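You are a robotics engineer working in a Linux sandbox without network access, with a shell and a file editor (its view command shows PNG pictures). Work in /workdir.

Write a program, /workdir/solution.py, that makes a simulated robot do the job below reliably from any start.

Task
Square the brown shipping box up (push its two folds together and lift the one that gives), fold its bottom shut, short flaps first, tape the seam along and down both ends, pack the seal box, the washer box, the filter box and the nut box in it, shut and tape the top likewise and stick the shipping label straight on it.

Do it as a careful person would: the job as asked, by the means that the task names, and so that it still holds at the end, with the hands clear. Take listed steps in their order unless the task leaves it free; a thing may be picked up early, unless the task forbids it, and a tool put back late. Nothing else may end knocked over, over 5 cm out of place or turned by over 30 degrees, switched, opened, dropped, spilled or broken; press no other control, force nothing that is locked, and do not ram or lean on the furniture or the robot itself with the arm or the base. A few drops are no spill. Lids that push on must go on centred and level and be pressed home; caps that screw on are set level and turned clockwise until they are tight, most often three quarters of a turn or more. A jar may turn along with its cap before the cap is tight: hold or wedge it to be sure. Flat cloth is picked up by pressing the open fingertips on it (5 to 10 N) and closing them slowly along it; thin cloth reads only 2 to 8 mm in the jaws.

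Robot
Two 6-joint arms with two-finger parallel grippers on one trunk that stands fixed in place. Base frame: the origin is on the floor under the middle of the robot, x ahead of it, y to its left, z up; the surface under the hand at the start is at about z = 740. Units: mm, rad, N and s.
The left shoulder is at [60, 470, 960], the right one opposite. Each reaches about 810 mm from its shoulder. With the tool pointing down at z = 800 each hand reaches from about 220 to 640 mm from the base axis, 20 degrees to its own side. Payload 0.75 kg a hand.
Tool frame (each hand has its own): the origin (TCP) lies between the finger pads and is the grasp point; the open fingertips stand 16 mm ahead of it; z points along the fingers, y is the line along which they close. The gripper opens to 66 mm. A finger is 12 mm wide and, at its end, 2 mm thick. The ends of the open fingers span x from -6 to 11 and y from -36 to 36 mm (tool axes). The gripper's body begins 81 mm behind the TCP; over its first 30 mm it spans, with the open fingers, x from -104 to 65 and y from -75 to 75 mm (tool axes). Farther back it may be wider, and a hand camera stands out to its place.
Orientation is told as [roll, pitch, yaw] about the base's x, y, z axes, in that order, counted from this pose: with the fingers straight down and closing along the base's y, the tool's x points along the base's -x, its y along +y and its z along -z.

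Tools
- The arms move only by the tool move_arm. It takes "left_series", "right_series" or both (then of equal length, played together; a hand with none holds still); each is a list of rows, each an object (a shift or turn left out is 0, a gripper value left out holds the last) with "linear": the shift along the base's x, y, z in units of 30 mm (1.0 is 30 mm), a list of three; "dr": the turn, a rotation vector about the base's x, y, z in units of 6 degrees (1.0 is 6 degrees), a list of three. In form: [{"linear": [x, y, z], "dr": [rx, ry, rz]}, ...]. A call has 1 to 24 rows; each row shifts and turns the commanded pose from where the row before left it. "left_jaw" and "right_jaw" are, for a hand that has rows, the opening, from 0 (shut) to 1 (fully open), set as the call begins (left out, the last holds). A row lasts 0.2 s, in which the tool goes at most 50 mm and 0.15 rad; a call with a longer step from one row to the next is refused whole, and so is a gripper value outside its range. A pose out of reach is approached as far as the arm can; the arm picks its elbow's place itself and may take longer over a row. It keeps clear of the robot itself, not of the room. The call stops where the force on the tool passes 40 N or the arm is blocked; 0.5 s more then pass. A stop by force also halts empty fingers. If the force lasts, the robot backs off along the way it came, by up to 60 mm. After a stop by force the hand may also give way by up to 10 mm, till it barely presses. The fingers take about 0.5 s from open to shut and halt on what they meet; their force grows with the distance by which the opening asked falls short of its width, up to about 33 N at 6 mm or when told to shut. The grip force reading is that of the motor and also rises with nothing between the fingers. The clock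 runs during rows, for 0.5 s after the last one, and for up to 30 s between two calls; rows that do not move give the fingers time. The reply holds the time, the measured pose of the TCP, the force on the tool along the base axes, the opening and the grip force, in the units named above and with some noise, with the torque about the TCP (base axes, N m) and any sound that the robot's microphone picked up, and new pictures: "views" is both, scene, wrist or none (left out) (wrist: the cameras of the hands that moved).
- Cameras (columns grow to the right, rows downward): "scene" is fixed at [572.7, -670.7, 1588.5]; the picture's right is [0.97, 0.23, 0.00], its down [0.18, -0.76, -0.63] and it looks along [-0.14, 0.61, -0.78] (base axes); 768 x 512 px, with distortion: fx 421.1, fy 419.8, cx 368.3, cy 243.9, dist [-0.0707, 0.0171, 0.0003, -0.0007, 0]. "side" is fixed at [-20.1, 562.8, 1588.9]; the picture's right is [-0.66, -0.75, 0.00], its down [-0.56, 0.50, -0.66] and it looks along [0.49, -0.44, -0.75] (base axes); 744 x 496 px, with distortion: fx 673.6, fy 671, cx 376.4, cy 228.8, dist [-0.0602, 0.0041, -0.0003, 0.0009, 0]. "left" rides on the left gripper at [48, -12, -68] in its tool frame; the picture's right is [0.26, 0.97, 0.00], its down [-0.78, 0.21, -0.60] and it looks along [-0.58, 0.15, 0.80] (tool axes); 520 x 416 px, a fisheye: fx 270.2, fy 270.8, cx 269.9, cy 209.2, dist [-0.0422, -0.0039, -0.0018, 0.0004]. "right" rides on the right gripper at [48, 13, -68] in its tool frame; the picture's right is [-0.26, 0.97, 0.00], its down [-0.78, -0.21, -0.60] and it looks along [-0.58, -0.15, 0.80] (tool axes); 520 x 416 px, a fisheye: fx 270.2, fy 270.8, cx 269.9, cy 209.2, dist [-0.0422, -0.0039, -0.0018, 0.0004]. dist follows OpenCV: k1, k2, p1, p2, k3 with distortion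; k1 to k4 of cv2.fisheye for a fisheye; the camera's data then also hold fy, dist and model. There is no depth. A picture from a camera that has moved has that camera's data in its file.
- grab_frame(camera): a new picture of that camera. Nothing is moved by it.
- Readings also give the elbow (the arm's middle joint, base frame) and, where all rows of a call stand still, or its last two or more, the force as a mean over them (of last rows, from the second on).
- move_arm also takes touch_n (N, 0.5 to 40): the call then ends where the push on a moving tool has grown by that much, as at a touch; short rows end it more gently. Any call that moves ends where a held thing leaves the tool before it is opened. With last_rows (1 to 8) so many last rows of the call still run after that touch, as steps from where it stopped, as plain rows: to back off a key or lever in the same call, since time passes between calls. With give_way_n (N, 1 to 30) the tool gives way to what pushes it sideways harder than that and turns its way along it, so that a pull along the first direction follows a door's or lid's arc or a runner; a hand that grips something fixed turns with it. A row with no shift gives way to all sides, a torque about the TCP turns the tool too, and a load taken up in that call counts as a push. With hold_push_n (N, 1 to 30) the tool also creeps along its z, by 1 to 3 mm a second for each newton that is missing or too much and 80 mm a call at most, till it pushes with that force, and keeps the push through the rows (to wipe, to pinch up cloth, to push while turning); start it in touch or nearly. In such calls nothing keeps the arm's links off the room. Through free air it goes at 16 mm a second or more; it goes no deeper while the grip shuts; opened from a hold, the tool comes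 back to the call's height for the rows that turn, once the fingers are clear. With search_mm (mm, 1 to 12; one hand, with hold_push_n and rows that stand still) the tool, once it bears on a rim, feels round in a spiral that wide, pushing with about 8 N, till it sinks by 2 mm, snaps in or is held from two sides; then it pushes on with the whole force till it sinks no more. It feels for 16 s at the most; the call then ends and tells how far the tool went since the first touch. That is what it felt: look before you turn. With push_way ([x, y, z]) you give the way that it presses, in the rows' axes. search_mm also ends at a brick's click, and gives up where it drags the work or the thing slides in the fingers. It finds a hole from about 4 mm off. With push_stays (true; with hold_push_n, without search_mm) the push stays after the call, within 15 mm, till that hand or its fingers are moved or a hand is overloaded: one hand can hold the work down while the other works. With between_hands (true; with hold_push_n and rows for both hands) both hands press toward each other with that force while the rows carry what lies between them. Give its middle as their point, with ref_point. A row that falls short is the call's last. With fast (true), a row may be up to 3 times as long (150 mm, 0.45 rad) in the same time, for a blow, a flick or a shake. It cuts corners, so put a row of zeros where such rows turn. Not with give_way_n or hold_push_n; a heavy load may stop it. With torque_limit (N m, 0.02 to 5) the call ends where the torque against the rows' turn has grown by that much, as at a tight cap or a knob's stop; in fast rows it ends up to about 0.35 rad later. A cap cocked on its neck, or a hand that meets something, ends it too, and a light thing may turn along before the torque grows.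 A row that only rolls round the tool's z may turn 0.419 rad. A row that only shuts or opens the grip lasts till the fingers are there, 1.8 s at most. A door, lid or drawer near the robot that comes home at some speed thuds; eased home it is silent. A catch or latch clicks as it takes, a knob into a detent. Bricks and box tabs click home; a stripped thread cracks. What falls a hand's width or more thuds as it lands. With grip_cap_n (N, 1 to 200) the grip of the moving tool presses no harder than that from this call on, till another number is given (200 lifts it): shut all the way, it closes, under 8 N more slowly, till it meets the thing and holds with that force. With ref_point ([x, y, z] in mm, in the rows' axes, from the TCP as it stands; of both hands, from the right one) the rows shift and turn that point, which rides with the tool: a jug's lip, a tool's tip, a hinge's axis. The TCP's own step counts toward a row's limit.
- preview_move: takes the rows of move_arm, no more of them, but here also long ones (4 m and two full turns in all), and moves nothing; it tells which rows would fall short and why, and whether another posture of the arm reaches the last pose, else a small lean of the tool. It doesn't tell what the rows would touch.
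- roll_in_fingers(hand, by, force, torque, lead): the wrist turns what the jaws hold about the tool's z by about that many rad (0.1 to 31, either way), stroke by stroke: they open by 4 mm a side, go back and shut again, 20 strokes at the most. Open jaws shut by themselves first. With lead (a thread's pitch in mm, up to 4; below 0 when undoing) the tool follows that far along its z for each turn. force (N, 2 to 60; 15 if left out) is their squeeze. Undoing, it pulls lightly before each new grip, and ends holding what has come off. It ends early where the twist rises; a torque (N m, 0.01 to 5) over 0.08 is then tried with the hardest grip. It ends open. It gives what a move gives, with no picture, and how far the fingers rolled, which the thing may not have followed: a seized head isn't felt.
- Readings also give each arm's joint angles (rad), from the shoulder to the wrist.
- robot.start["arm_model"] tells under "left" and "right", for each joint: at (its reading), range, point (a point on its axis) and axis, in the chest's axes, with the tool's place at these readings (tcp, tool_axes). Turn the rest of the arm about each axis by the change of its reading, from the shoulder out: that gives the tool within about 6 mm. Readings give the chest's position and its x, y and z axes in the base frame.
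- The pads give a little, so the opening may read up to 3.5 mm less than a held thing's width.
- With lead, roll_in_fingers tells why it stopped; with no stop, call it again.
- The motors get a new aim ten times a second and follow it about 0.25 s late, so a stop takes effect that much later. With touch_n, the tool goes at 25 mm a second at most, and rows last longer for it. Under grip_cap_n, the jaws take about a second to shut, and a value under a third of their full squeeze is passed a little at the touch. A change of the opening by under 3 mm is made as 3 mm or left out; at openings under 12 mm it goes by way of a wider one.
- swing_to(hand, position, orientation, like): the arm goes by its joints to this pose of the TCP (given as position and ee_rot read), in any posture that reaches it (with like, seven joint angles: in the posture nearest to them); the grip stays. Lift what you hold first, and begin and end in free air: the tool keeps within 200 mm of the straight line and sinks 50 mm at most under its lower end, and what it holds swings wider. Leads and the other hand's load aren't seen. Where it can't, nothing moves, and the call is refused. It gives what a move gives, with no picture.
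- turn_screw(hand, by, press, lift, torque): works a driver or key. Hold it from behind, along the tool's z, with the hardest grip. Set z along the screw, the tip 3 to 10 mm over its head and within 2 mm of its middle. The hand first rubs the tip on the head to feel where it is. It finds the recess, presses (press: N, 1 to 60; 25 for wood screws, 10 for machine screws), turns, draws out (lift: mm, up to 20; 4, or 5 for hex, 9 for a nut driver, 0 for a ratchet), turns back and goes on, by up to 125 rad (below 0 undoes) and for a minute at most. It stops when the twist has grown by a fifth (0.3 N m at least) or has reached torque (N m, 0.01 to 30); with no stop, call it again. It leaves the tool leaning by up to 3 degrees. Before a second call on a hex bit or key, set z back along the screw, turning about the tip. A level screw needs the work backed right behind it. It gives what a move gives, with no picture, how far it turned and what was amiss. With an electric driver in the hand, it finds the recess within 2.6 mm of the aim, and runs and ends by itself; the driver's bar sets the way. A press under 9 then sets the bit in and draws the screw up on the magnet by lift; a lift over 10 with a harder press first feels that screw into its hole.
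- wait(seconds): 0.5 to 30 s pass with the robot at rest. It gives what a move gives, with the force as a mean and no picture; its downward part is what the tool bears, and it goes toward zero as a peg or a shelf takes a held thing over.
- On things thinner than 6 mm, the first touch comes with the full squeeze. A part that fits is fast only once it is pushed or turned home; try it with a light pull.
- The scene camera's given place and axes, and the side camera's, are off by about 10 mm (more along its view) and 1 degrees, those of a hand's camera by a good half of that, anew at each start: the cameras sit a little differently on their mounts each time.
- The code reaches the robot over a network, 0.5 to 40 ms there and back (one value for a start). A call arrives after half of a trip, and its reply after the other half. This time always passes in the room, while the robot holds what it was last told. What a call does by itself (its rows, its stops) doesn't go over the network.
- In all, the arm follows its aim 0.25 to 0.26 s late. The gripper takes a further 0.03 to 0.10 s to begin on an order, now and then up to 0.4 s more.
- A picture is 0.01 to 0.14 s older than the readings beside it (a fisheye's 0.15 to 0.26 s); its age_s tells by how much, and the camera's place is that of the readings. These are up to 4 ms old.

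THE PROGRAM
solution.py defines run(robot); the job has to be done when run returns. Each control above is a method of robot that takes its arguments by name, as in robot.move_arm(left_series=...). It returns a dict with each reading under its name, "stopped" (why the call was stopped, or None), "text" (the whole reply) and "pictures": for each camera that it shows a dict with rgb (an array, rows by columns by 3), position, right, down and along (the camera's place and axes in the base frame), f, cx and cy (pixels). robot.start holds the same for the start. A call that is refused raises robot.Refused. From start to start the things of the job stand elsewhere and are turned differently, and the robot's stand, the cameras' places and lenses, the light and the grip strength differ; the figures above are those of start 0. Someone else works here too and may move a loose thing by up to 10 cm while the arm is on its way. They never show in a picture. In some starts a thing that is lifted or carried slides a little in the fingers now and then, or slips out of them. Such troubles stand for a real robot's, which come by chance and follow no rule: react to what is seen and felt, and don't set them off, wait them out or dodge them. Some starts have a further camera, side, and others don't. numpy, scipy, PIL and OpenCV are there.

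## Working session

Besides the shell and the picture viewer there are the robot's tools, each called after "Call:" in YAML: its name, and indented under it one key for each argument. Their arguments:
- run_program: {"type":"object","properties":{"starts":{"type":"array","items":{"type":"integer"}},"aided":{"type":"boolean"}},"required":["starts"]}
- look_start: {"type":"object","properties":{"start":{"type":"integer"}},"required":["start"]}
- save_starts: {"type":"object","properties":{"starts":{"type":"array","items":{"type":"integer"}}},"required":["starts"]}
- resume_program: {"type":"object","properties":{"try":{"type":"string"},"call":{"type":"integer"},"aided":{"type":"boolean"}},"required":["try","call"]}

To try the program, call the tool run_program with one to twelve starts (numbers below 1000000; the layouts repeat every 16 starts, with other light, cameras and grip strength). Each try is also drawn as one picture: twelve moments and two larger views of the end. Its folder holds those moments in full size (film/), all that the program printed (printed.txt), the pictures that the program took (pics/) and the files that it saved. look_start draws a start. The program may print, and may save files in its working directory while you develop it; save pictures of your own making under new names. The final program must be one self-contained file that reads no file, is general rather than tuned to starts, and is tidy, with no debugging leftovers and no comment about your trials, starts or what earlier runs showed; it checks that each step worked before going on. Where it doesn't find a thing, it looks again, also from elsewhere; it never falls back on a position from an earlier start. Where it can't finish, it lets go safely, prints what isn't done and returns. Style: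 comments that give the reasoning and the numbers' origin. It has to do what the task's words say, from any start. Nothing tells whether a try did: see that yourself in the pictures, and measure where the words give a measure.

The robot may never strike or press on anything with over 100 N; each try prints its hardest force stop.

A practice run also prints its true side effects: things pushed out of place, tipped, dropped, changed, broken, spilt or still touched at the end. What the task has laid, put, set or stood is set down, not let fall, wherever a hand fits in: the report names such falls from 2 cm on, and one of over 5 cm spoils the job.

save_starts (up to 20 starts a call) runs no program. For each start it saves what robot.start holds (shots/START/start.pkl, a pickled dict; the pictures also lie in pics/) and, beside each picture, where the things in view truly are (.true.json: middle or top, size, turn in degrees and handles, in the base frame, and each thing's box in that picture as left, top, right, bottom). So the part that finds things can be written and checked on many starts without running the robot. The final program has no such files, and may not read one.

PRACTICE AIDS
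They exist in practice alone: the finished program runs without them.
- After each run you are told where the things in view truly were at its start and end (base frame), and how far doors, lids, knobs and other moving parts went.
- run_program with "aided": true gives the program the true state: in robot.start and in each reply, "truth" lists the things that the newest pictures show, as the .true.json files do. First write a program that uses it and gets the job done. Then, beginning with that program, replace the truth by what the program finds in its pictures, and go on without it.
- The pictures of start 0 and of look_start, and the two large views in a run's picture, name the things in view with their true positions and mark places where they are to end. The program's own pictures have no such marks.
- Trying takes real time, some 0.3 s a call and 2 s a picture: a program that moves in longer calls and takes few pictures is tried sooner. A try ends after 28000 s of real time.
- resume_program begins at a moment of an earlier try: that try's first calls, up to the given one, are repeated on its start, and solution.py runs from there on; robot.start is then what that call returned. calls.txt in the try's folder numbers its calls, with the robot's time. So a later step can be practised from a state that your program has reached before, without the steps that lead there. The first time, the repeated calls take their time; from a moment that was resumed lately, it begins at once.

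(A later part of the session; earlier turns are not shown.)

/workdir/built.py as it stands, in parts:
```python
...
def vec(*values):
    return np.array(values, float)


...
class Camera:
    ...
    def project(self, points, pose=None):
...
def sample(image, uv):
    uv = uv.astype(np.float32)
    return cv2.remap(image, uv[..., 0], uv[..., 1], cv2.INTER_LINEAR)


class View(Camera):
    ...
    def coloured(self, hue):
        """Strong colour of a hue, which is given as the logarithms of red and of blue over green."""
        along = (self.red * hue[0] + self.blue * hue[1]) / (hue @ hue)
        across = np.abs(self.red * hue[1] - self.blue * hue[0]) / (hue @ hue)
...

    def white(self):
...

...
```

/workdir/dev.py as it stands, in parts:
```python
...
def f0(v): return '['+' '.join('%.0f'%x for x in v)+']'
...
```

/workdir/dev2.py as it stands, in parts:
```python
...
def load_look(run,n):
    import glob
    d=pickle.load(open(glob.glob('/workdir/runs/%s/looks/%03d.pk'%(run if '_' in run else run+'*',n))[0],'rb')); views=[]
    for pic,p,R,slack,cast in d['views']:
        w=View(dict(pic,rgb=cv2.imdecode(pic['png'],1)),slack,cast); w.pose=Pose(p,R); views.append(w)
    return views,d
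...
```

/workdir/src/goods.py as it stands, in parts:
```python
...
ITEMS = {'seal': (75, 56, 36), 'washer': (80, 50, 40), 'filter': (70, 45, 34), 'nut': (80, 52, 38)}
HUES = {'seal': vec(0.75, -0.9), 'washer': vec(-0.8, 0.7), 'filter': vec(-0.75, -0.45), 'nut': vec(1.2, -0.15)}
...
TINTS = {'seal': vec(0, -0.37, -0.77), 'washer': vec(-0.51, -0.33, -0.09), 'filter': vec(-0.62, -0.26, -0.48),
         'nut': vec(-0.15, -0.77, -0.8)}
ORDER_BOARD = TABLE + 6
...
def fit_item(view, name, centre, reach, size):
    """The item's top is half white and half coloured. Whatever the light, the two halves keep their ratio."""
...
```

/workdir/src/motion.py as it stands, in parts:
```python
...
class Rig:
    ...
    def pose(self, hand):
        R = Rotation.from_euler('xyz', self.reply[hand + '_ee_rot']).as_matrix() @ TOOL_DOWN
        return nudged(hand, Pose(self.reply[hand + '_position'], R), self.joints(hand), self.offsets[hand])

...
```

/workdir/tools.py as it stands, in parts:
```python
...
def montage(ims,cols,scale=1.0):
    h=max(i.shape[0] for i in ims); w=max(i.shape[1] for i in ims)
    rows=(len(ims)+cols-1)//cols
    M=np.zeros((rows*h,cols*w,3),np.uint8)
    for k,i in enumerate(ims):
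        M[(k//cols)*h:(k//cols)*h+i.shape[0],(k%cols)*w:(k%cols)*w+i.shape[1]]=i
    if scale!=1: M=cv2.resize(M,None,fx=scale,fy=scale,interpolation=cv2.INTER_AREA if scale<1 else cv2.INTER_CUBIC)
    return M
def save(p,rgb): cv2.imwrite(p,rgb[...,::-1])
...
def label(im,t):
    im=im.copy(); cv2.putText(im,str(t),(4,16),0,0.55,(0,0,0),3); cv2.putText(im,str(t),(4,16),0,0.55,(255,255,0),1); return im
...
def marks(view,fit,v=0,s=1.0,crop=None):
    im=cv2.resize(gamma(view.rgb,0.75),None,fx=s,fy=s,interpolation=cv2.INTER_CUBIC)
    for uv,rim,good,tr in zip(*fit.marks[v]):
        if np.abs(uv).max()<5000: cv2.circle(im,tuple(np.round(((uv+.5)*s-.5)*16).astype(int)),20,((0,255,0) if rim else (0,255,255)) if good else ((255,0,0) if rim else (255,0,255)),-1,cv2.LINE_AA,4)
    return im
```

Call:
run_program:
  starts: [162,163,167,175,174,172]
  aided: true

```text
start 162: the program ran to its end; ended at 638 s after 459 calls; force stops 1, the hardest at 43 N; side effects: none; picture: runs/097_start162/film.png
truly, at the start (base frame, mm): brown shipping box middle [431.0, -61.0, 742.0], turned -94.0 degrees; seal box middle [535.0, 318.0, 764.0], turned -86.0 degrees; brown shipping box inside top [387.0, -59.0, 818.0], turned -94.0 degrees; washer box middle [635.0, 322.0, 766.0], turned -91.0 degrees; filter box middle [539.0, 188.0, 763.0], turned -89.0 degrees; nut box middle [639.0, 192.0, 765.0], turned -85.0 degrees; shipping label middle [487.0, -555.0, 821.0], turned -87.0 degrees; brown shipping box back bottom flap middle [333.0, -205.0, 751.0], turned to 0.0 degrees (shut 90.0, open 0.0); brown shipping box front bottom flap middle [343.0, -56.0, 742.0], turned to 0.0 degrees (shut 90.0, open 0.0); brown shipping box back wall middle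 [421.0, -211.0, 751.0], turned to 178.0 degrees (shut 90.0, open 0.0); brown shipping box left bottom flap middle [349.0, -21.0, 748.0], turned to 0.0 degrees (shut 90.0, open 0.0); brown shipping box left wall middle [433.0, -26.0, 748.0], turned to 2.0 degrees (shut 90.0, open 0.0); brown shipping box back top flap middle [510.0, -217.0, 751.0], turned to 0.0 degrees (shut 90.0, open 0.0); brown shipping box front top flap middle [520.0, -67.0, 742.0], turned to 0.0 degrees (shut 90.0, open 0.0); brown shipping box left top flap middle [518.0, -32.0, 748.0], turned to 0.0 degrees (shut 90.0, open 0.0); wiping cloth middle [474.0, 590.0, 766.0], its own corners [[575.0, 555.0, 742.0], [476.0, 585.0, 741.0], [346.0, 660.0, 741.0], [471.0, 551.0, 781.0]], 17% lying open
truly, at the end (base frame, mm): brown shipping box middle [343.0, -51.0, 792.0], turned 144.0 degrees; seal box middle [387.0, -32.0, 764.0], turned -123.0 degrees; brown shipping box inside top [388.0, 11.0, 748.0], turned 144.0 degrees; washer box middle [405.0, 46.0, 767.0], turned -32.0 degrees; filter box middle [345.0, 8.0, 764.0], turned -125.0 degrees; nut box middle [639.0, 192.0, 765.0], turned -85.0 degrees; shipping label middle [487.0, -555.0, 821.0], turned -87.0 degrees; brown shipping box front top flap middle [326.0, -75.0, 868.0], turned to -50.1 degrees (shut 90.0, open 0.0); brown shipping box left top flap middle [476.0, -52.0, 877.0], turned to 0.9 degrees (shut 90.0, open 0.0); brown shipping box right top flap middle [295.0, 78.0, 877.0], turned to 0.0 degrees (shut 90.0, open 0.0); brown shipping box left wall middle [476.0, -52.0, 792.0], turned to 87.7 degrees (shut 90.0, open 0.0); brown shipping box back top flap middle [445.0, 101.0, 868.0], turned to -50.0 degrees (shut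 90.0, open 0.0); brown shipping box front bottom flap middle [365.0, -20.0, 742.0], turned to 90.0 degrees (shut 90.0, open 0.0); brown shipping box right wall middle [295.0, 79.0, 792.0], turned to 87.7 degrees (shut 90.0, open 0.0); brown shipping box left bottom flap middle [445.0, -31.0, 745.0], turned to 89.7 degrees (shut 90.0, open 0.0); brown shipping box back wall middle [428.0, 77.0, 792.0], turned to 92.3 degrees (shut 90.0, open 0.0)
truly, parts that move: brown shipping box back bottom flap turns from 90 (shut) to 0 (open) degrees: 0 at the start, -2.3 to 90.3 on the way, 90 at the end; brown shipping box front bottom flap turns from 90 (shut) to 0 (open) degrees: 0 at the start, -1.9 to 90.3 on the way, 90 at the end; brown shipping box back wall turns from 90 (shut) to 0 (open) degrees: 178 at the start, 45 to 178 on the way, 92.3 at the end; brown shipping box left bottom flap turns from 90 (shut) to 0 (open) degrees: 0 at the start, 0 to 148.6 on the way, 89.7 at the end; brown shipping box left wall turns from 90 (shut) to 0 (open) degrees: 2 at the start, 2 to 96.8 on the way, 87.7 at the end; brown shipping box back top flap turns from 90 (shut) to 0 (open) degrees: 0 at the start, -92.3 to 5.1 on the way, -50 at the end; brown shipping box front top flap turns from 90 (shut) to 0 (open) degrees: 0 at the start, -92.1 to 3 on the way, -50.1 at the end; brown shipping box left top flap turns from 90 (shut) to 0 (open) degrees: 0 at the start, 0 to 0.9 on the way, 0.9 at the end

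start 163: the program ran to its end; ended at 1125 s after 805 calls; force stops 0; side effects: none; picture: runs/097_start163/film.png
truly, at the start (base frame, mm): brown shipping box middle [445.0, 50.0, 742.0], turned -110.0 degrees; seal box middle [622.0, 430.0, 764.0], turned 164.0 degrees; brown shipping box inside top [403.0, 65.0, 818.0], turned -110.0 degrees; washer box middle [592.0, 334.0, 766.0], turned 159.0 degrees; filter box middle [499.0, 470.0, 763.0], turned 161.0 degrees; nut box middle [468.0, 375.0, 765.0], turned 165.0 degrees; shipping label middle [482.0, -448.0, 821.0], turned -96.0 degrees; brown shipping box back bottom flap middle [311.0, -61.0, 751.0], turned to 0.0 degrees (shut 90.0, open 0.0); brown shipping box back wall middle [395.0, -91.0, 751.0], turned to 178.0 degrees (shut 90.0, open 0.0); brown shipping box front bottom flap middle [361.0, 80.0, 742.0], turned to 0.0 degrees (shut 90.0, open 0.0); brown shipping box left bottom flap middle [377.0, 112.0, 748.0], turned to 0.0 degrees (shut 90.0, open 0.0); order board middle [550.0, 401.0, 743.0], turned 72.0 degrees; brown shipping box back top flap middle [478.0, -121.0, 751.0], turned to 0.0 degrees (shut 90.0, open 0.0); brown shipping box left wall middle [457.0, 83.0, 748.0], turned to 2.0 degrees (shut 90.0, open 0.0); brown shipping box front top flap middle [529.0, 21.0, 742.0], turned to 0.0 degrees (shut 90.0, open 0.0); brown shipping box left top flap middle [537.0, 55.0, 748.0], turned to 0.0 degrees (shut 90.0, open 0.0)
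truly, at the end (base frame, mm): brown shipping box middle [368.0, -92.0, 792.0], turned 151.0 degrees; seal box middle [411.0, -69.0, 764.0], turned 60.0 degrees; brown shipping box inside top [404.0, -25.0, 748.0], turned 151.0 degrees; washer box middle [423.0, 9.0, 767.0], turned 154.0 degrees; filter box middle [356.0, -37.0, 764.0], turned 61.0 degrees; nut box middle [393.0, -50.0, 800.0], turned 63.0 degrees; shipping label middle [391.0, -51.0, 845.0], turned -116.0 degrees; red tape gun middle [455.0, -317.0, 775.0], turned -5.0 degrees; label feeder middle [508.0, -451.0, 783.0], turned -96.0 degrees; tape gun board middle [454.0, -380.0, 743.0], turned -96.0 degrees; brown shipping box front top flap middle [386.0, -59.0, 843.0], turned to 90.3 degrees (shut 90.0, open 0.0); order board middle [550.0, 401.0, 743.0], turned 72.0 degrees; brown shipping box left top flap middle [467.0, -60.0, 838.0], turned to 91.7 degrees (shut 90.0, open 0.0)
truly, parts that move: brown shipping box back bottom flap turns from 90 (shut) to 0 (open) degrees: 0 at the start, -3.4 to 90.3 on the way, 90 at the end; brown shipping box back wall turns from 90 (shut) to 0 (open) degrees: 178 at the start, 45 to 178 on the way, 91.7 at the end; brown shipping box front bottom flap turns from 90 (shut) to 0 (open) degrees: 0 at the start, -4.2 to 90.3 on the way, 90 at the end; brown shipping box left bottom flap turns from 90 (shut) to 0 (open) degrees: 0 at the start, -0.5 to 148.4 on the way, 89.7 at the end; brown shipping box back top flap turns from 90 (shut) to 0 (open) degrees: 0 at the start, -87.1 to 90.4 on the way, 90.2 at the end; brown shipping box left wall turns from 90 (shut) to 0 (open) degrees: 2 at the start, 2 to 97.1 on the way, 88.3 at the end; brown shipping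 box front top flap turns from 90 (shut) to 0 (open) degrees: 0 at the start, -90.3 to 90.4 on the way, 90.3 at the end; brown shipping box left top flap turns from 90 (shut) to 0 (open) degrees: 0 at the start, 0 to 153.1 on the way, 91.7 at the end

start 167: the program ran to its end; ended at 547 s after 378 calls; force stops 0; side effects: ct gun is still touched; ct carton left is still touched; ct carton back bottom is still touched; picture: runs/097_start167/film.png
truly, at the start (base frame, mm): brown shipping box middle [420.0, 195.0, 742.0], turned -105.0 degrees; seal box middle [434.0, 447.0, 764.0], turned 92.0 degrees; brown shipping box inside top [377.0, 206.0, 818.0], turned -105.0 degrees; washer box middle [334.0, 447.0, 766.0], turned 87.0 degrees; filter box middle [434.0, 577.0, 763.0], turned 89.0 degrees; nut box middle [334.0, 577.0, 765.0], turned 93.0 degrees; shipping label middle [459.0, -371.0, 821.0], turned -88.0 degrees; brown shipping box back bottom flap middle [296.0, 73.0, 751.0], turned to 0.0 degrees (shut 90.0, open 0.0); brown shipping box back wall middle [381.0, 50.0, 751.0], turned to 178.0 degrees (shut 90.0, open 0.0); brown shipping box back top flap middle [467.0, 27.0, 751.0], turned to 0.0 degrees (shut 90.0, open 0.0); brown shipping box front bottom flap middle [334.0, 218.0, 742.0], turned to 0.0 degrees (shut 90.0, open 0.0); brown shipping box left bottom flap middle [347.0, 251.0, 748.0], turned to 0.0 degrees (shut 90.0, open 0.0); brown shipping box left wall middle [429.0, 229.0, 748.0], turned to 2.0 degrees (shut 90.0, open 0.0); brown shipping box front top flap middle [506.0, 172.0, 742.0], turned to 0.0 degrees (shut 90.0, open 0.0); red tape gun middle [415.0, -237.0, 775.0], turned 2.0 degrees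; order board middle [384.0, 507.0, 743.0], turned 0.0 degrees
truly, at the end (base frame, mm): brown shipping box middle [277.0, -19.0, 866.0], turned -23.0 degrees; seal box middle [434.0, 447.0, 764.0], turned 92.0 degrees; brown shipping box inside top [307.0, 52.0, 911.0], turned -23.0 degrees; washer box middle [334.0, 447.0, 766.0], turned 87.0 degrees; filter box middle [434.0, 577.0, 763.0], turned 89.0 degrees; nut box middle [334.0, 577.0, 765.0], turned 93.0 degrees; shipping label middle [459.0, -371.0, 821.0], turned -88.0 degrees; brown shipping box back bottom flap middle [328.0, 85.0, 917.0], turned to 90.3 degrees (shut 90.0, open 0.0); brown shipping box right bottom flap middle [378.0, 24.0, 913.0], turned to 90.0 degrees (shut 90.0, open 0.0); brown shipping box back wall middle [342.0, 121.0, 866.0], turned to 92.6 degrees (shut 90.0, open 0.0); brown shipping box front bottom flap middle [292.0, 17.0, 917.0], turned to 90.2 degrees (shut 90.0, open 0.0); brown shipping box right wall middle [413.0, 8.0, 866.0], turned to 87.4 degrees (shut 90.0, open 0.0); brown shipping box left bottom flap middle [241.0, 78.0, 913.0], turned to 90.0 degrees (shut 90.0, open 0.0); brown shipping box back top flap middle [343.0, 121.0, 778.0], turned to -1.3 degrees (shut 90.0, open 0.0); brown shipping box left wall middle [207.0, 94.0, 866.0], turned to 87.4 degrees (shut 90.0, open 0.0); brown shipping box right top flap middle [413.0, 8.0, 781.0], turned to -0.0 degrees (shut 90.0, open 0.0)
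truly, parts that move: brown shipping box back bottom flap turns from 90 (shut) to 0 (open) degrees: 0 at the start, -3.6 to 90.3 on the way, 90.3 at the end; brown shipping box back wall turns from 90 (shut) to 0 (open) degrees: 178 at the start, 45 to 178 on the way, 92.6 at the end; brown shipping box back top flap turns from 90 (shut) to 0 (open) degrees: 0 at the start, -1.7 to 4.8 on the way, -1.3 at the end; brown shipping box front bottom flap turns from 90 (shut) to 0 (open) degrees: 0 at the start, -3.8 to 90.3 on the way, 90.2 at the end; brown shipping box left bottom flap turns from 90 (shut) to 0 (open) degrees: 0 at the start, -0.1 to 149.1 on the way, 90 at the end; brown shipping box left wall turns from 90 (shut) to 0 (open) degrees: 2 at the start, 2 to 98.2 on the way, 87.4 at the end; brown shipping box front top flap turns from 90 (shut) to 0 (open) degrees: 0 at the start, -1.3 to 5.4 on the way, 0.7 at the end; brown shipping box left top flap turns from 90 (shut) to 0 (open) degrees: 0 at the start, 0 to 0 on the way, 0 at the end

start 175: the program ran to its end; ended at 661 s after 461 calls; force stops 0; side effects: none; picture: runs/097_start175/film.png
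truly, at the start (base frame, mm): seal box middle [621.0, 311.0, 764.0], turned -173.0 degrees; brown shipping box inside top [446.0, -22.0, 818.0], turned -106.0 degrees; washer box middle [629.0, 211.0, 766.0], turned -178.0 degrees; filter box middle [491.0, 300.0, 763.0], turned -176.0 degrees; nut box middle [499.0, 200.0, 765.0], turned -172.0 degrees; shipping label middle [486.0, -560.0, 821.0], turned -93.0 degrees; order board middle [565.0, 256.0, 743.0], turned 95.0 degrees; brown shipping box back bottom flap middle [363.0, -154.0, 751.0], turned to 0.0 degrees (shut 90.0, open 0.0); brown shipping box left bottom flap middle [417.0, 23.0, 748.0], turned to 0.0 degrees (shut 90.0, open 0.0); brown shipping box right bottom flap middle [357.0, -189.0, 744.0], turned to -0.0 degrees (shut 90.0, open 0.0); brown shipping box front bottom flap middle [404.0, -10.0, 742.0], turned to 0.0 degrees (shut 90.0, open 0.0); brown shipping box back wall middle [448.0, -178.0, 751.0], turned to 178.0 degrees (shut 90.0, open 0.0); brown shipping box left wall middle [499.0, 0.0, 748.0], turned to 2.0 degrees (shut 90.0, open 0.0); brown shipping box right wall middle [439.0, -212.0, 744.0], turned to 2.0 degrees (shut 90.0, open 0.0); brown shipping box left top flap middle [581.0, -24.0, 748.0], turned to 0.0 degrees (shut 90.0, open 0.0); brown shipping box back top flap middle [534.0, -203.0, 751.0], turned to 0.0 degrees (shut 90.0, open 0.0)
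truly, at the end (base frame, mm): brown shipping box middle [356.0, -50.0, 792.0], turned 146.0 degrees; seal box middle [400.0, -29.0, 764.0], turned 57.0 degrees; brown shipping box inside top [400.0, 13.0, 748.0], turned 146.0 degrees; washer box middle [414.0, 52.0, 766.0], turned 150.0 degrees; filter box middle [350.0, 14.0, 764.0], turned 56.0 degrees; nut box middle [499.0, 200.0, 765.0], turned -172.0 degrees; shipping label middle [486.0, -560.0, 821.0], turned -93.0 degrees; brown shipping box front top flap middle [340.0, -74.0, 868.0], turned to -49.0 degrees (shut 90.0, open 0.0); brown shipping box left top flap middle [490.0, -49.0, 877.0], turned to 0.5 degrees (shut 90.0, open 0.0); brown shipping box right top flap middle [306.0, 77.0, 877.0], turned to 0.0 degrees (shut 90.0, open 0.0); brown shipping box left wall middle [491.0, -49.0, 792.0], turned to 88.5 degrees (shut 90.0, open 0.0); brown shipping box back top flap middle [456.0, 102.0, 868.0], turned to -48.4 degrees (shut 90.0, open 0.0); brown shipping box right wall middle [306.0, 77.0, 792.0], turned to 88.5 degrees (shut 90.0, open 0.0); brown shipping box front bottom flap middle [378.0, -19.0, 742.0], turned to 90.1 degrees (shut 90.0, open 0.0); brown shipping box left bottom flap middle [459.0, -28.0, 745.0], turned to 89.7 degrees (shut 90.0, open 0.0); brown shipping box back wall middle [440.0, 79.0, 792.0], turned to 91.5 degrees (shut 90.0, open 0.0)
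truly, parts that move: brown shipping box back bottom flap turns from 90 (shut) to 0 (open) degrees: 0 at the start, -2.3 to 90.3 on the way, 90 at the end; brown shipping box left bottom flap turns from 90 (shut) to 0 (open) degrees: 0 at the start, -0.1 to 148.4 on the way, 89.7 at the end; brown shipping box right bottom flap turns from 90 (shut) to 0 (open) degrees: -0 at the start, -0 to 149.9 on the way, 89.7 at the end; brown shipping box front bottom flap turns from 90 (shut) to 0 (open) degrees: 0 at the start, -2.6 to 90.3 on the way, 90.1 at the end; brown shipping box back wall turns from 90 (shut) to 0 (open) degrees: 178 at the start, 45 to 178 on the way, 91.5 at the end; brown shipping box left wall turns from 90 (shut) to 0 (open) degrees: 2 at the start, 2 to 135 on the way, 88.5 at the end; brown shipping box right wall turns from 90 (shut) to 0 (open) degrees: 2 at the start, 2 to 135 on the way, 88.5 at the end; brown shipping box left top flap turns from 90 (shut) to 0 (open) degrees: 0 at the start, 0 to 0.5 on the way, 0.5 at the end

start 174: the program ran to its end; ended at 519 s after 346 calls; force stops 0; side effects: none; picture: runs/097_start174/film.png
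truly, at the start (base frame, mm): brown shipping box middle [410.0, 100.0, 742.0], turned -90.0 degrees; seal box middle [413.0, 472.0, 764.0], turned -116.0 degrees; brown shipping box inside top [365.0, 100.0, 818.0], turned -90.0 degrees; washer box middle [501.0, 424.0, 766.0], turned -121.0 degrees; filter box middle [351.0, 357.0, 763.0], turned -119.0 degrees; nut box middle [439.0, 310.0, 765.0], turned -115.0 degrees; shipping label middle [450.0, -400.0, 821.0], turned -90.0 degrees; brown shipping box back bottom flap middle [321.0, -50.0, 751.0], turned to 0.0 degrees (shut 90.0, open 0.0); brown shipping box back wall middle [410.0, -50.0, 751.0], turned to 178.0 degrees (shut 90.0, open 0.0); brown shipping box front bottom flap middle [321.0, 100.0, 742.0], turned to 0.0 degrees (shut 90.0, open 0.0); order board middle [428.0, 395.0, 743.0], turned 152.0 degrees; brown shipping box back top flap middle [499.0, -50.0, 751.0], turned to 0.0 degrees (shut 90.0, open 0.0); brown shipping box left bottom flap middle [325.0, 135.0, 748.0], turned to 0.0 degrees (shut 90.0, open 0.0); brown shipping box left wall middle [410.0, 135.0, 748.0], turned to 2.0 degrees (shut 90.0, open 0.0); brown shipping box front top flap middle [499.0, 100.0, 742.0], turned to 0.0 degrees (shut 90.0, open 0.0); brown shipping box left top flap middle [495.0, 135.0, 748.0], turned to 0.0 degrees (shut 90.0, open 0.0)
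truly, at the end (base frame, mm): brown shipping box middle [344.0, -47.0, 792.0], turned 148.0 degrees; seal box middle [412.0, 506.0, 764.0], turned -111.0 degrees; brown shipping box inside top [385.0, 18.0, 748.0], turned 148.0 degrees; washer box middle [503.0, 468.0, 766.0], turned -116.0 degrees; filter box middle [362.0, 387.0, 763.0], turned -113.0 degrees; nut box middle [453.0, 349.0, 765.0], turned -110.0 degrees; shipping label middle [450.0, -400.0, 821.0], turned -90.0 degrees; brown shipping box front top flap middle [328.0, -72.0, 867.0], turned to -51.0 degrees (shut 90.0, open 0.0); brown shipping box left top flap middle [476.0, -40.0, 877.0], turned to 0.7 degrees (shut 90.0, open 0.0); brown shipping box right top flap middle [288.0, 79.0, 877.0], turned to -0.0 degrees (shut 90.0, open 0.0); brown shipping box left wall middle [477.0, -40.0, 792.0], turned to 87.5 degrees (shut 90.0, open 0.0); red tape gun middle [408.0, -265.0, 775.0], turned 2.0 degrees; brown shipping box back top flap middle [436.0, 110.0, 869.0], turned to -48.1 degrees (shut 90.0, open 0.0); brown shipping box right wall middle [288.0, 80.0, 792.0], turned to 87.5 degrees (shut 90.0, open 0.0); brown shipping box front bottom flap middle [364.0, -15.0, 742.0], turned to 90.2 degrees (shut 90.0, open 0.0); brown shipping box left bottom flap middle [444.0, -21.0, 746.0], turned to 89.9 degrees (shut 90.0, open 0.0)
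truly, parts that move: brown shipping box back bottom flap turns from 90 (shut) to 0 (open) degrees: 0 at the start, -2.6 to 90.3 on the way, 90 at the end; brown shipping box back wall turns from 90 (shut) to 0 (open) degrees: 178 at the start, 45 to 178 on the way, 92.5 at the end; brown shipping box front bottom flap turns from 90 (shut) to 0 (open) degrees: 0 at the start, -4.5 to 90.3 on the way, 90.2 at the end; brown shipping box back top flap turns from 90 (shut) to 0 (open) degrees: 0 at the start, -88.7 to 4.4 on the way, -48.1 at the end; brown shipping box left bottom flap turns from 90 (shut) to 0 (open) degrees: 0 at the start, -2.1 to 148.7 on the way, 89.9 at the end; brown shipping box left wall turns from 90 (shut) to 0 (open) degrees: 2 at the start, 2 to 102.6 on the way, 87.5 at the end; brown shipping box front top flap turns from 90 (shut) to 0 (open) degrees: 0 at the start, -93.2 to 3.6 on the way, -51 at the end; brown shipping box left top flap turns from 90 (shut) to 0 (open) degrees: 0 at the start, 0 to 0.7 on the way, 0.7 at the end

start 172: the program ran to its end; ended at 1184 s after 849 calls; force stops 0; side effects: none; picture: runs/097_start172/film.png
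truly, at the start (base frame, mm): brown shipping box middle [402.0, 85.0, 742.0], turned -107.0 degrees; seal box middle [556.0, 424.0, 764.0], turned -174.0 degrees; brown shipping box inside top [359.0, 98.0, 818.0], turned -107.0 degrees; washer box middle [564.0, 324.0, 766.0], turned -179.0 degrees; filter box middle [427.0, 415.0, 763.0], turned -177.0 degrees; nut box middle [434.0, 315.0, 765.0], turned -173.0 degrees; shipping label middle [450.0, -400.0, 821.0], turned -90.0 degrees; brown shipping box back wall middle [359.0, -58.0, 751.0], turned to 178.0 degrees (shut 90.0, open 0.0); brown shipping box back bottom flap middle [274.0, -32.0, 751.0], turned to 0.0 degrees (shut 90.0, open 0.0); brown shipping box right bottom flap middle [267.0, -67.0, 744.0], turned to -0.0 degrees (shut 90.0, open 0.0); brown shipping box back top flap middle [444.0, -84.0, 751.0], turned to 0.0 degrees (shut 90.0, open 0.0); brown shipping box front bottom flap middle [317.0, 111.0, 742.0], turned to 0.0 degrees (shut 90.0, open 0.0); brown shipping box left wall middle [412.0, 119.0, 748.0], turned to 2.0 degrees (shut 90.0, open 0.0); brown shipping box left bottom flap middle [331.0, 143.0, 748.0], turned to 0.0 degrees (shut 90.0, open 0.0); brown shipping box right top flap middle [430.0, -116.0, 744.0], turned to -0.0 degrees (shut 90.0, open 0.0); brown shipping box front top flap middle [487.0, 60.0, 742.0], turned to 0.0 degrees (shut 90.0, open 0.0)
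truly, at the end (base frame, mm): brown shipping box middle [360.0, -58.0, 792.0], turned 149.0 degrees; seal box middle [425.0, -47.0, 765.0], turned 56.0 degrees; washer box middle [424.0, 41.0, 767.0], turned 150.0 degrees; filter box middle [335.0, 11.0, 764.0], turned 60.0 degrees; nut box middle [384.0, -12.0, 786.0], turned 58.0 degrees; shipping label middle [394.0, -22.0, 845.0], turned -118.0 degrees; label feeder middle [476.0, -400.0, 783.0], turned -90.0 degrees; red tape gun middle [420.0, -270.0, 775.0], turned 3.0 degrees; tape gun board middle [415.0, -335.0, 743.0], turned -90.0 degrees; order board middle [500.0, 371.0, 743.0], turned 94.0 degrees; brown shipping box right top flap middle [336.0, 45.0, 839.0], turned to 90.0 degrees (shut 90.0, open 0.0)
truly, parts that move: brown shipping box back wall turns from 90 (shut) to 0 (open) degrees: 178 at the start, 45 to 178 on the way, 89.9 at the end; brown shipping box back bottom flap turns from 90 (shut) to 0 (open) degrees: 0 at the start, -3 to 90.3 on the way, 90 at the end; brown shipping box right bottom flap turns from 90 (shut) to 0 (open) degrees: -0 at the start, -0 to 149.6 on the way, 89.7 at the end; brown shipping box back top flap turns from 90 (shut) to 0 (open) degrees: 0 at the start, -94.2 to 90.3 on the way, 90.2 at the end; brown shipping box front bottom flap turns from 90 (shut) to 0 (open) degrees: 0 at the start, -4 to 90.3 on the way, 90 at the end; brown shipping box left wall turns from 90 (shut) to 0 (open) degrees: 2 at the start, 2 to 99.1 on the way, 90.1 at the end; brown shipping box left bottom flap turns from 90 (shut) to 0 (open) degrees: 0 at the start, -0.3 to 148.6 on the way, 89.7 at the end; brown shipping box right top flap turns from 90 (shut) to 0 (open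) degrees: -0 at the start, -1.4 to 138.8 on the way, 90 at the end
```

```bash
cd /workdir && ./brief
```

```text
097_start162: survey@1
      see#1 the flat box q0.65 n118 [436 -57 740 -2 2] | [431 -61 742] y-94.0 t0 c2
   square_box@33 stand_up@159 fold1@185 S N F tape1@279
      SHORT ('grasp_gun', 61) ['right:row 4 (row 4: joint 4 at its end (1 is at the shoulder); sho']
      SHORT ('return_gun', 131) ['right:row 10 (row 10: joint 4 at its end (1 is at the shoulder); s']
   turn_over@408 pack@481
      STOP ('set_down', 73) row 1 (left hand): the force on the tool passed its limit a {'left': '[54 50 63 15 68 -77]'}
      see#46 the nut box q0.62 n73 [637 193 783 -84] | [639 192 765] y-85.0 t0
      TROUBLE the nut box was not found
  
    in box sea [24 -35 -79] y93 t5 was [-7 38 -76] y4 t0 fil [-33 -28 -79] y91 t8
097_start163: survey@1 square_box@30 stand_up@248 fold1@274 D S N F tape1@385 turn_over@508 pack@581 fold2@764 D S N F tape2@888 stick_label@1012
      see#73 the label held q0.69 n77 [-2 4 -1 -10 -1 3 40] | [390 -64 915] y-116.0 t38
   end@1120
    in box sea [27 -35 -80] y89 t5 was [0 39 -77] y3 t0 fil [-36 -34 -80] y90 t10 nut [2 -27 -44] y92 t4 shi [1 -29 1] y93 t0
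097_start167: survey@1 square_box@30 stand_up@160 fold1@187 D S N F tape1@300
      SHORT ('roll', 104) ['right:row 7 (row 7: the arm is stretched; short by 7.0 mm and 0.01']
      tape ########### ----- #####
      HEARD row 5 (right hand): the held thing left the tool; the commanded pose is now the measured one
      STOP ('grasp_gun', 64) row 5 (right hand): the held thing left the tool; the comma {'right': '[47 12 137 -87 24 -58]'}
      see#34 the tape gun q0.00 n0 [0 0 0 0 0 0] | [252 -89 839] y-26.0 t83
      TROUBLE the tape gun was not found
  
097_start172: survey@1 square_box@30 stand_up@161 fold1@189 D S N F tape1@303 turn_over@423
      SHORT ('quarter_turn', 56) ["right:row 1 (row 1: the arm would meet the robot's body; short by "]
   pack@497 fold2@683 D S N F tape2@810
      tape ########### ----- #####
      SHORT ('return_gun', 131) ["right:row 1 (row 1: the arm would meet the robot's body; short by "]
      SNAG reach return_gun 132
   stick_label@1072
      SHORT ('lay_label', 82) ["right:row 6 (row 6: the arm would meet the robot's body; short by "]
   end@1179
    in box sea [51 -34 -80] y87 t0 was [4 41 -78] y1 t0 fil [-56 -30 -81] y91 t0 nut [-3 -25 -59] y89 t42 shi [11 -28 0] y93 t0
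097_start174: survey@1 square_box@30
      see#10 the lying box left q0.63 n46 [479 146 740 1 2] | [482 139 742] y-90.0 t0 c2
   stand_up@163 fold1@190 S N F tape1@286 turn_over@410 pack@485
      see#30 the seal box q0.40 n55 [400 514 782 -110] | [412 506 764] y-111.0 t0
      TROUBLE the seal box was not found
  
097_start175: survey@1 square_box@30 stand_up@155 fold1@181 D S N F tape1@293 turn_over@422 pack@496
      SHORT ('pick_item', 47) ['left:row 8 (row 8: the arm is stretched; short by 6.0 mm and 0.01']
      see#47 the nut box q0.31 n23 [493 204 784 -172] | [499 200 765] y-172.0 t0
      TROUBLE the nut box was not found
  
    in box sea [23 -35 -79] y91 t5 was [-10 40 -77] y4 t3 fil [-42 -27 -79] y90 t0
```

```bash
cd /workdir && cat src/vision.py; for r in 162 174 175; do grep -A14 "see#4[3-9] the nut\|see#30 the seal" runs/097_start$r/log.txt | grep "the nut\|the seal" | cut -c1-120; done
```

```text
from geo import *

CORNERS = np.array([(x, y, z) for x in (-1, 1) for y in (-1, 1) for z in (-1, 1)], float)


def ramp(value, low, high):
    return np.clip((value - low) / (high - low), 0, 1)


def sample(image, uv):
    uv = uv.astype(np.float32)
    return cv2.remap(image, uv[..., 0], uv[..., 1], cv2.INTER_LINEAR)


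class View(Camera):
    """A picture with the colour measures that tell the things apart."""

    def __init__(self, pic, slack, cast=(0.0, 0.0)):
        super().__init__(pic)
        self.pic = pic
        self.slack = np.repeat([slack[0], np.radians(slack[1])], 3)
        self.image = cv2.GaussianBlur(self.rgb.astype(np.float32), (0, 0), 0.8)
        r, g, b = np.moveaxis(np.log(self.image + 6), -1, 0)
        self.red, self.blue = r - g - cast[0], b - g - cast[1]
        self.light = self.image.max(-1)
        self.known = np.maximum(ramp(self.light, 40, 75), ramp(np.abs(r - b), 0.15, 0.3) * ramp(self.light, 12, 25))

    def showing(self, rgb, slack):
        return View(dict(self.pic, rgb=rgb), slack)

    def cardboard(self):
        return ramp(self.red - self.blue, 0.18, 0.32) * ramp(self.red, -0.02, 0.06) * ramp(self.red, 0.75, 0.55)

    def warm(self):
        """The orange tape and the gun's red."""
        return ramp(self.red - self.blue, 0.68, 0.85)

    def coloured(self, hue):
        """Strong colour of a hue, which is given as the logarithms of red and of blue over green."""
        along = (self.red * hue[0] + self.blue * hue[1]) / (hue @ hue)
        across = np.abs(self.red * hue[1] - self.blue * hue[0]) / (hue @ hue)
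        return ramp(along, 0.4, 0.55) * ramp(across / np.maximum(along, 0.1), 0.5, 0.35)

    def white(self):
        return ramp(np.abs(self.red - 0.03), 0.15, 0.09) * ramp(np.abs(self.blue + 0.07), 0.22, 0.15) * ramp(self.light, 90, 135)

    def table(self):
        return ramp(self.red, -0.05, -0.1) * ramp(self.blue, 0.1, 0.03) * self.known


class Slabs:
    """Cuboids, for any number of hypotheses at once: middles (n, k, 3), axes (n, k, 3, 3), half sizes (k, 3)."""

    def __init__(self, p, R, half):
        self.p, self.R, self.half = p, R, np.asarray(half, float)

    def moved(self, p, R):
        return Slabs(p[:, None] + np.einsum('nij,nkj->nki', R, self.p), R[:, None] @ self.R, self.half)

    def points(self, index, local):
        return self.p[:, index] + np.einsum('nmij,mj->nmi', self.R[:, index], local)

    def cast(self, eye, rays):
        """Distance along each ray to the first cuboid, and the normal of the face met."""
        o = np.einsum('kij,ki->kj', self.R[0], eye - self.p[0])[:, None]
        d = rays @ self.R[0] + 1e-9
        a, b = (-self.half[:, None] - o) / d, (self.half[:, None] - o) / d
        enter = np.minimum(a, b)
        t = enter.max(-1)
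        t[(t > np.maximum(a, b).min(-1)) | (t < 0)] = 1e6
        k, n = t.argmin(0), np.arange(len(rays))
        return t[k, n], self.R[0][k, :, enter[k, n].argmax(-1)]

    def outline(self, eye, spacing, margin):
        """Points of the edges that show from `eye`: cuboid, place in it, outward direction, and whether the edge
        stands against the background."""
        index, local, along = [], [], []
        for k, half in enumerate(self.half):
            o = (eye - self.p[0, k]) @ self.R[0, k]
            for i, j, l in ((0, 1, 2), (1, 2, 0), (2, 0, 1)):
                n = int(2 * half[i] / spacing)
                for a, b in ((1, 1), (1, -1), (-1, 1), (-1, -1)):
                    if n and (a * o[j] > half[j]) != (b * o[l] > half[l]):
                        q = np.empty((n, 3))
                        q[:, i], q[:, j], q[:, l] = (2 * np.arange(n) + 1 - n) / n * half[i], a * half[j], b * half[l]
                        index += [k] * n
                        local.append(q)
                        along += [self.R[0, k, :, i]] * n
        index, local = np.array(index), np.vstack(local)
        ray = self.points(index, local)[0] - eye
        far = np.linalg.norm(ray, axis=1)
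        ray /= far[:, None]
        out = np.cross(ray, along)
        out *= (np.sign((out * (eye - self.p[0, index])).sum(1)) / (np.linalg.norm(out, axis=1) + 1e-9))[:, None]
        near, inner = self.cast(eye, ray - out * (0.3 / far)[:, None])
        beyond, outer = self.cast(eye, ray + out * np.maximum(margin, 4.0 / far)[:, None])
        rim = beyond > 1e5
        step = (beyond > far + 12) | (np.abs((inner * outer).sum(1)) < 0.8)
        keep = (near > far - 3) & (beyond > far - 12) & (rim | step)
        return index[keep], local[keep], out[keep], rim[keep]


class Wire(Slabs):
    """Edges of one rigid thing given point by point: places, directions along the edge, and directions out of it."""

    def __init__(self, p, R, local, along, out):
        self.p, self.R, self.local, self.along, self.out = p[:, None], R[:, None], local, along, out

    def outline(self, eye, spacing, margin):
        index = np.zeros(len(self.local), int)
        out = np.cross(self.points(index, self.local)[0] - eye, self.along @ self.R[0, 0].T)
        out *= (np.sign((out * (self.out @ self.R[0, 0].T)).sum(1)) / np.linalg.norm(out, axis=1))[:, None]
        return index, self.local, out, index == 0


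def strokes(lines, spacing):
    """Points, directions and outward directions of (start, end, outward) lines, as Wire takes them."""
    rows = []
    for start, end, out in lines:
        start, end = vec(*start), vec(*end)
        n = max(1, int(np.linalg.norm(end - start) / spacing))
        rows += [(start + (end - start) * (i + 0.5) / n, unit(end - start), out) for i in range(n)]
    return np.array(rows, float).transpose(1, 0, 2)


def find_edges(view, paint, uv, normal, rim, reach):
    """Along each normal, the offset of the likeliest edge and how far to trust it."""
    steps = np.arange(-reach - 4, reach + 5)
    line = uv[:, None] + steps[:, None] * normal[:, None]
    colour, inside, known = sample(view.image, line), sample(paint, line), sample(view.known, line)
    change = np.linalg.norm(colour[:, 2:] - colour[:, :-2], axis=-1) / (np.linalg.norm(colour[:, 1:-1], axis=-1) + 30)
    before = np.maximum(inside[:, :-8], inside[:, 2:-6])
    after, seen = np.minimum(inside[:, 8:], inside[:, 6:-2]), np.maximum(known[:, 8:], known[:, 6:-2])
    gate = np.where(rim[:, None], before * (1 - after) * seen, 0.5 * inside[:, :-8] * inside[:, 8:])
    peak = (change[:, 3:-3] >= change[:, 2:-4]) & (change[:, 3:-3] >= change[:, 4:-2])
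    trust = gate * ramp(change[:, 3:-3], 0.03, 0.12) * peak
    best = (trust * np.exp(-(steps[4:-4] / reach) ** 2)).argmax(1)
    n = np.arange(len(uv))
    a, b, c = (change[n, best + k] for k in (2, 3, 4))
    return best - reach + np.clip(0.5 * (a - c) / (a - 2 * b + c - 1e-9), -0.5, 0.5), trust[n, best], known[:, reach + 4]


def corrected(pose, error):
    return Pose(pose.p + error[:3], from_rotvec(error[3:]) @ pose.R)


class Fit:
    """Fits a shape's edges to pictures by damped least squares. The cameras' places are let go as well, within
    their slack. `spread` says how far each value may lie from `guess`; 0 holds it."""

    def __init__(self, views, paints, shape, guess, spread, start=None, reaches=(16, 10, 6, 4, 3), spacing=10.0):
        guess, spread = np.array(guess, float), np.array(spread, float)
        free = np.flatnonzero(spread)
        self.x = np.array(guess if start is None else start, float)
        self.errors = np.zeros((len(views), 6))
        prior = np.concatenate([spread[free]] + [view.slack for view in views]) ** -2.0
        for reach in reaches:
            for _ in range(2):
                J, r, w, self.support = self._linearise(views, paints, shape, free, reach, spacing)
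                off = np.r_[(self.x - guess)[free], self.errors.ravel()]
                step = np.zeros(len(prior))
                for scale in (0.6, 0.35, 0.2):
                    # Neighbouring points err together, so each counts as if it were good to 2 pixels only.
                    weight = w / 4 / (1 + ((r - J @ step) / max(0.8, scale * reach)) ** 2) ** 2
                    H = J.T @ (J * weight[:, None]) + np.diag(prior)
                    step = np.linalg.solve(H, J.T @ (weight * r) - prior * off)
                self.x[free] += step[:len(free)]
                self.errors += step[len(free):].reshape(-1, 6)
        self.information = H
        self.found = sum(good for good, _ in self.support)
        self.quality = self.found / (sum(expected for _, expected in self.support) + 5)
        self.doubt = np.zeros(len(guess))
        self.doubt[free] = np.sqrt(np.diag(np.linalg.inv(H)))[:len(free)]
        self.poses = [corrected(view.pose, e) for view, e in zip(views, self.errors)]

    def _linearise(self, views, paints, shape, free, reach, spacing):
        trials = np.tile(self.x, (len(free) + 1, 1))
        trials[np.arange(1, len(trials)), free] += 0.01
        body = shape(trials)
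        rows, offsets, weights, support = [], [], [], []
        self.marks = []  # dev
        for v, (view, paint) in enumerate(zip(views, paints)):
            pose = corrected(view.pose, self.errors[v])
            index, local, out, rim = body.outline(pose.p, spacing, 2 / view.f[0])
            points = body.points(index, local)
            uv = view.project(points[0], pose)
            slope = np.stack([view.project(points[0] + 0.01 * axis, pose) - uv for axis in np.eye(3)], -1) * 100
            tangent = np.einsum('mij,mj->mi', slope, np.cross(out, points[0] - pose.p))
            normal = tangent[:, ::-1] * [1, -1] / (np.linalg.norm(tangent, axis=1, keepdims=True) + 1e-9)
            pull = np.einsum('mi,mij->mj', normal, slope)
            sign = np.sign((pull * out).sum(1))[:, None]
            normal, pull = normal * sign, pull * sign
            offset, trust, known = find_edges(view, paint, uv, normal, rim, reach)
            J = np.zeros((len(uv), len(free) + 6 * len(views)))
            J[:, :len(free)] = np.einsum('nmi,mi->mn', points[1:] - points[0], pull) * 100
            J[:, len(free) + 6 * v:][:, :6] = np.hstack([-pull, np.cross(pull, points[0] - pose.p)])
            rows.append(J)
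            offsets.append(offset)
            weights.append(trust)
            good = (trust > 0.2) & (np.abs(offset) < 2)
            support.append((int((good & rim).sum()), int((rim & (good | (known > 0.7))).sum())))
            self.marks.append((uv, rim, good, trust))  # dev
        return np.vstack(rows), np.concatenate(offsets), np.concatenate(weights), support


def likeliest(views, paints, shape, guess, span):
    """Coarse search within `span` of the guess for the values that put most of the shape on its own colour."""
    maps = [cv2.GaussianBlur(paint - (1 - paint) * view.known, (0, 0), 3) for view, paint in zip(views, paints)]
    half = shape(np.array([guess], float)).half
    index = np.repeat(np.arange(len(half)), 9)
    local = (np.vstack([CORNERS, np.zeros(3)]) * 0.85 * half[:, None]).reshape(-1, 3)
    random = np.random.default_rng(0)
    trials = guess + random.uniform(-1, 1, (1200, len(guess))) * span
    for scatter in (0.15, 0.07, 0.03, 0.0):
        points = shape(trials).points(index, local)
        score = sum(sample(evidence, view.project(points)).mean(1) for view, evidence in zip(views, maps))
        best = trials[np.argsort(-score)[:12]]
        trials = np.vstack([best, np.repeat(best, 25, 0) + random.normal(0, scatter, (300, len(guess))) * span])
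    return best[0]


def locate(views, paints, shape, guesses, spread, span, enough=0.85, spacing=10.0):
    """Fits the shape as it is expected and, while too few of its edges are found, where a search puts it."""
    fits = []
    for search in (False, True):
        for guess in guesses:
            start = likeliest(views, paints, shape, np.array(guess, float), np.array(span)) if search else guess
            fits.append(Fit(views, paints, shape, start, spread, spacing=spacing))
            if fits[-1].quality >= enough:
                return fits[-1]
    return max(fits, key=lambda fit: fit.quality * fit.found)


def best_match(view, centre, reach, half, layers, parts, rate, yaws):
    """Lays a level rectangle of half sizes `half` everywhere within `reach` of the centre and at all the yaws.
    The parts are regions in or around it, as functions of the place (-1 to 1), and `rate` scores the means of the
    picture's layers over them. Returns the highest score and its pose."""
    pitch = 3.0 if reach < 200 else 4.5
    x, y = np.meshgrid(*[np.arange(-reach - 80, reach + 80, pitch)] * 2)
    points = centre + np.stack([x, y, 0 * x], -1)
    plan = sample(layers.astype(np.float32), view.project(points))
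    size = int(1.3 * np.hypot(*half) / pitch)
    kx, ky = np.meshgrid(*[pitch * np.arange(-size, size + 1)] * 2)
    best = (-1.0, None)
    for yaw in yaws:
        c, s = heading(yaw)[:2]
        masks = [part((c * kx + s * ky) / half[0], (c * ky - s * kx) / half[1]).astype(np.float32) for part in parts]
        score = rate(*[cv2.filter2D(plan, -1, mask / mask.sum()) for mask in masks])
        score[np.maximum(np.abs(x), np.abs(y)) > reach] = 0
        k = np.unravel_index(score.argmax(), score.shape)
        if score[k] > best[0]:
            best = (score[k], Pose(points[k], turn(Z, yaw)))
    return best


def inside(u, v):
    return np.maximum(np.abs(u), np.abs(v)) < 1


def border(u, v):
    return inside(u / 1.25, v / 1.25) & ~inside(u, v)
  see#46 the nut box q0.62 n73 [637 193 783 -84] | [639 192 765] y-85.0 t0
  see#47 the nut box q0.07 n16 [662 200 784 100] | [639 192 765] y-85.0 t0
  see#48 the nut box q0.50 n75 [637 194 784 -84] | [639 192 765] y-85.0 t0
  see#49 the nut box q0.50 n74 [636 193 784 -83] | [639 192 765] y-85.0 t0
TROUBLE the nut box was not found
  see#30 the seal box q0.40 n55 [400 514 782 -110] | [412 506 764] y-111.0 t0
  see#31 the seal box q0.70 n56 [400 514 782 -110] | [412 506 764] y-111.0 t0
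  see#32 the seal box q0.37 n52 [400 514 782 -110] | [412 506 764] y-111.0 t0
  see#33 the seal box q0.45 n55 [399 514 782 -110] | [412 506 764] y-111.0 t0
TROUBLE the seal box was not found
  see#47 the nut box q0.31 n23 [493 204 784 -172] | [499 200 765] y-172.0 t0
  see#48 the nut box q0.24 n53 [491 202 784 -172] | [499 200 765] y-172.0 t0
  see#49 the nut box q0.35 n40 [492 203 784 -172] | [499 200 765] y-172.0 t0
  see#50 the nut box q0.20 n48 [495 196 784 -171] | [499 200 765] y-172.0 t0
TROUBLE the nut box was not found
```

```bash
cd /workdir && cat > tmp/a.py <<'E'
from dev2 import *
from tools import *
from goods import *
ims=[]
for run,name,ns in (('097_start162','nut',(46,48,49)),('097_start174','seal',(30,31,32)),('097_start175','nut',(47,48,50))):
  for n in ns:
    views,d=load_look(run,n); v=views[0]; t=d['truth'][name+' box']
    c=vec(490,380,ORDER_BOARD+ITEMS[name][2]); s=fit_item(v,name,c,300,ITEMS[name])
    uv=v.project(s.pose.p).astype(int); 
    def mean(sgn):
        x,y=np.meshgrid(np.linspace(-1,1,20)*s.half[0]*0.9,np.linspace(0.1,0.9,8)*s.half[1]*sgn); p=v.project(s.pose@np.stack([x,y,0*x],-1))
        return sample(v.image,p).mean((0,1)),sample(v.white(),p).mean(),sample(v.coloured(HUES[name]),p).mean(),sample(v.red,p).mean(),sample(v.blue,p).mean()
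    a,b=mean(1),mean(-1)
    if a[1]>b[1]: a,b=b,a
    print(run,n,'score %.2f fit %.2f'%(s.score,s.fit.quality),'col',f0(a[0]),'own %.2f'%a[2],'white',f0(b[0]),'w %.2f r %.2f b %.2f'%(b[1],b[3],b[4]),'err',np.round(np.log((a[0]+6)/(b[0]+6))-TINTS[name],2).tolist())
    im=marks(v,s.fit,0,3); x,y=np.clip(uv*3-[210,150],0,[1560-420,1248-300]); ims.append(label(im[y:y+300,x:x+420],'%s %d'%(run[-3:],n)))
save('tmp/v.png',montage(ims,3))
E
./py tmp/a.py
```

```text
097_start162 46 score 0.37 fit 0.83 col [174 102 97] own 0.53 white [199 198 197] w 0.89 r 0.09 b -0.09 err [0.02, 0.13, 0.12]
097_start162 48 score 0.30 fit 0.84 col [180 107 102] own 0.50 white [205 203 202] w 0.87 r 0.09 b -0.10 err [0.02, 0.15, 0.14]
097_start162 49 score 0.30 fit 0.83 col [190 114 109] own 0.51 white [217 214 213] w 0.87 r 0.10 b -0.09 err [0.02, 0.16, 0.16]
097_start174 30 score 0.24 fit 0.90 col [249 191 128] own 0.59 white [253 253 250] w 1.00 r 0.04 b -0.08 err [-0.02, 0.1, 0.12]
097_start174 31 score 0.42 fit 0.92 col [240 174 117] own 0.62 white [246 244 235] w 1.00 r 0.05 b -0.10 err [-0.03, 0.05, 0.09]
097_start174 32 score 0.22 fit 0.80 col [250 195 134] own 0.58 white [252 252 249] w 1.00 r 0.04 b -0.08 err [-0.01, 0.12, 0.17]
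097_start175 47 score 0.19 fit 0.59 col [89 57 55] own 0.30 white [133 140 138] w 0.59 r 0.02 b -0.10 err [-0.24, -0.07, -0.06]
097_start175 48 score 0.15 fit 0.82 col [88 56 54] own 0.31 white [101 106 105] w 0.32 r 0.00 b -0.10 err [0.03, 0.17, 0.18]
097_start175 50 score 0.12 fit 0.86 col [91 65 64] own 0.25 white [166 162 161] w 0.63 r 0.11 b -0.09 err [-0.43, -0.1, -0.08]
```

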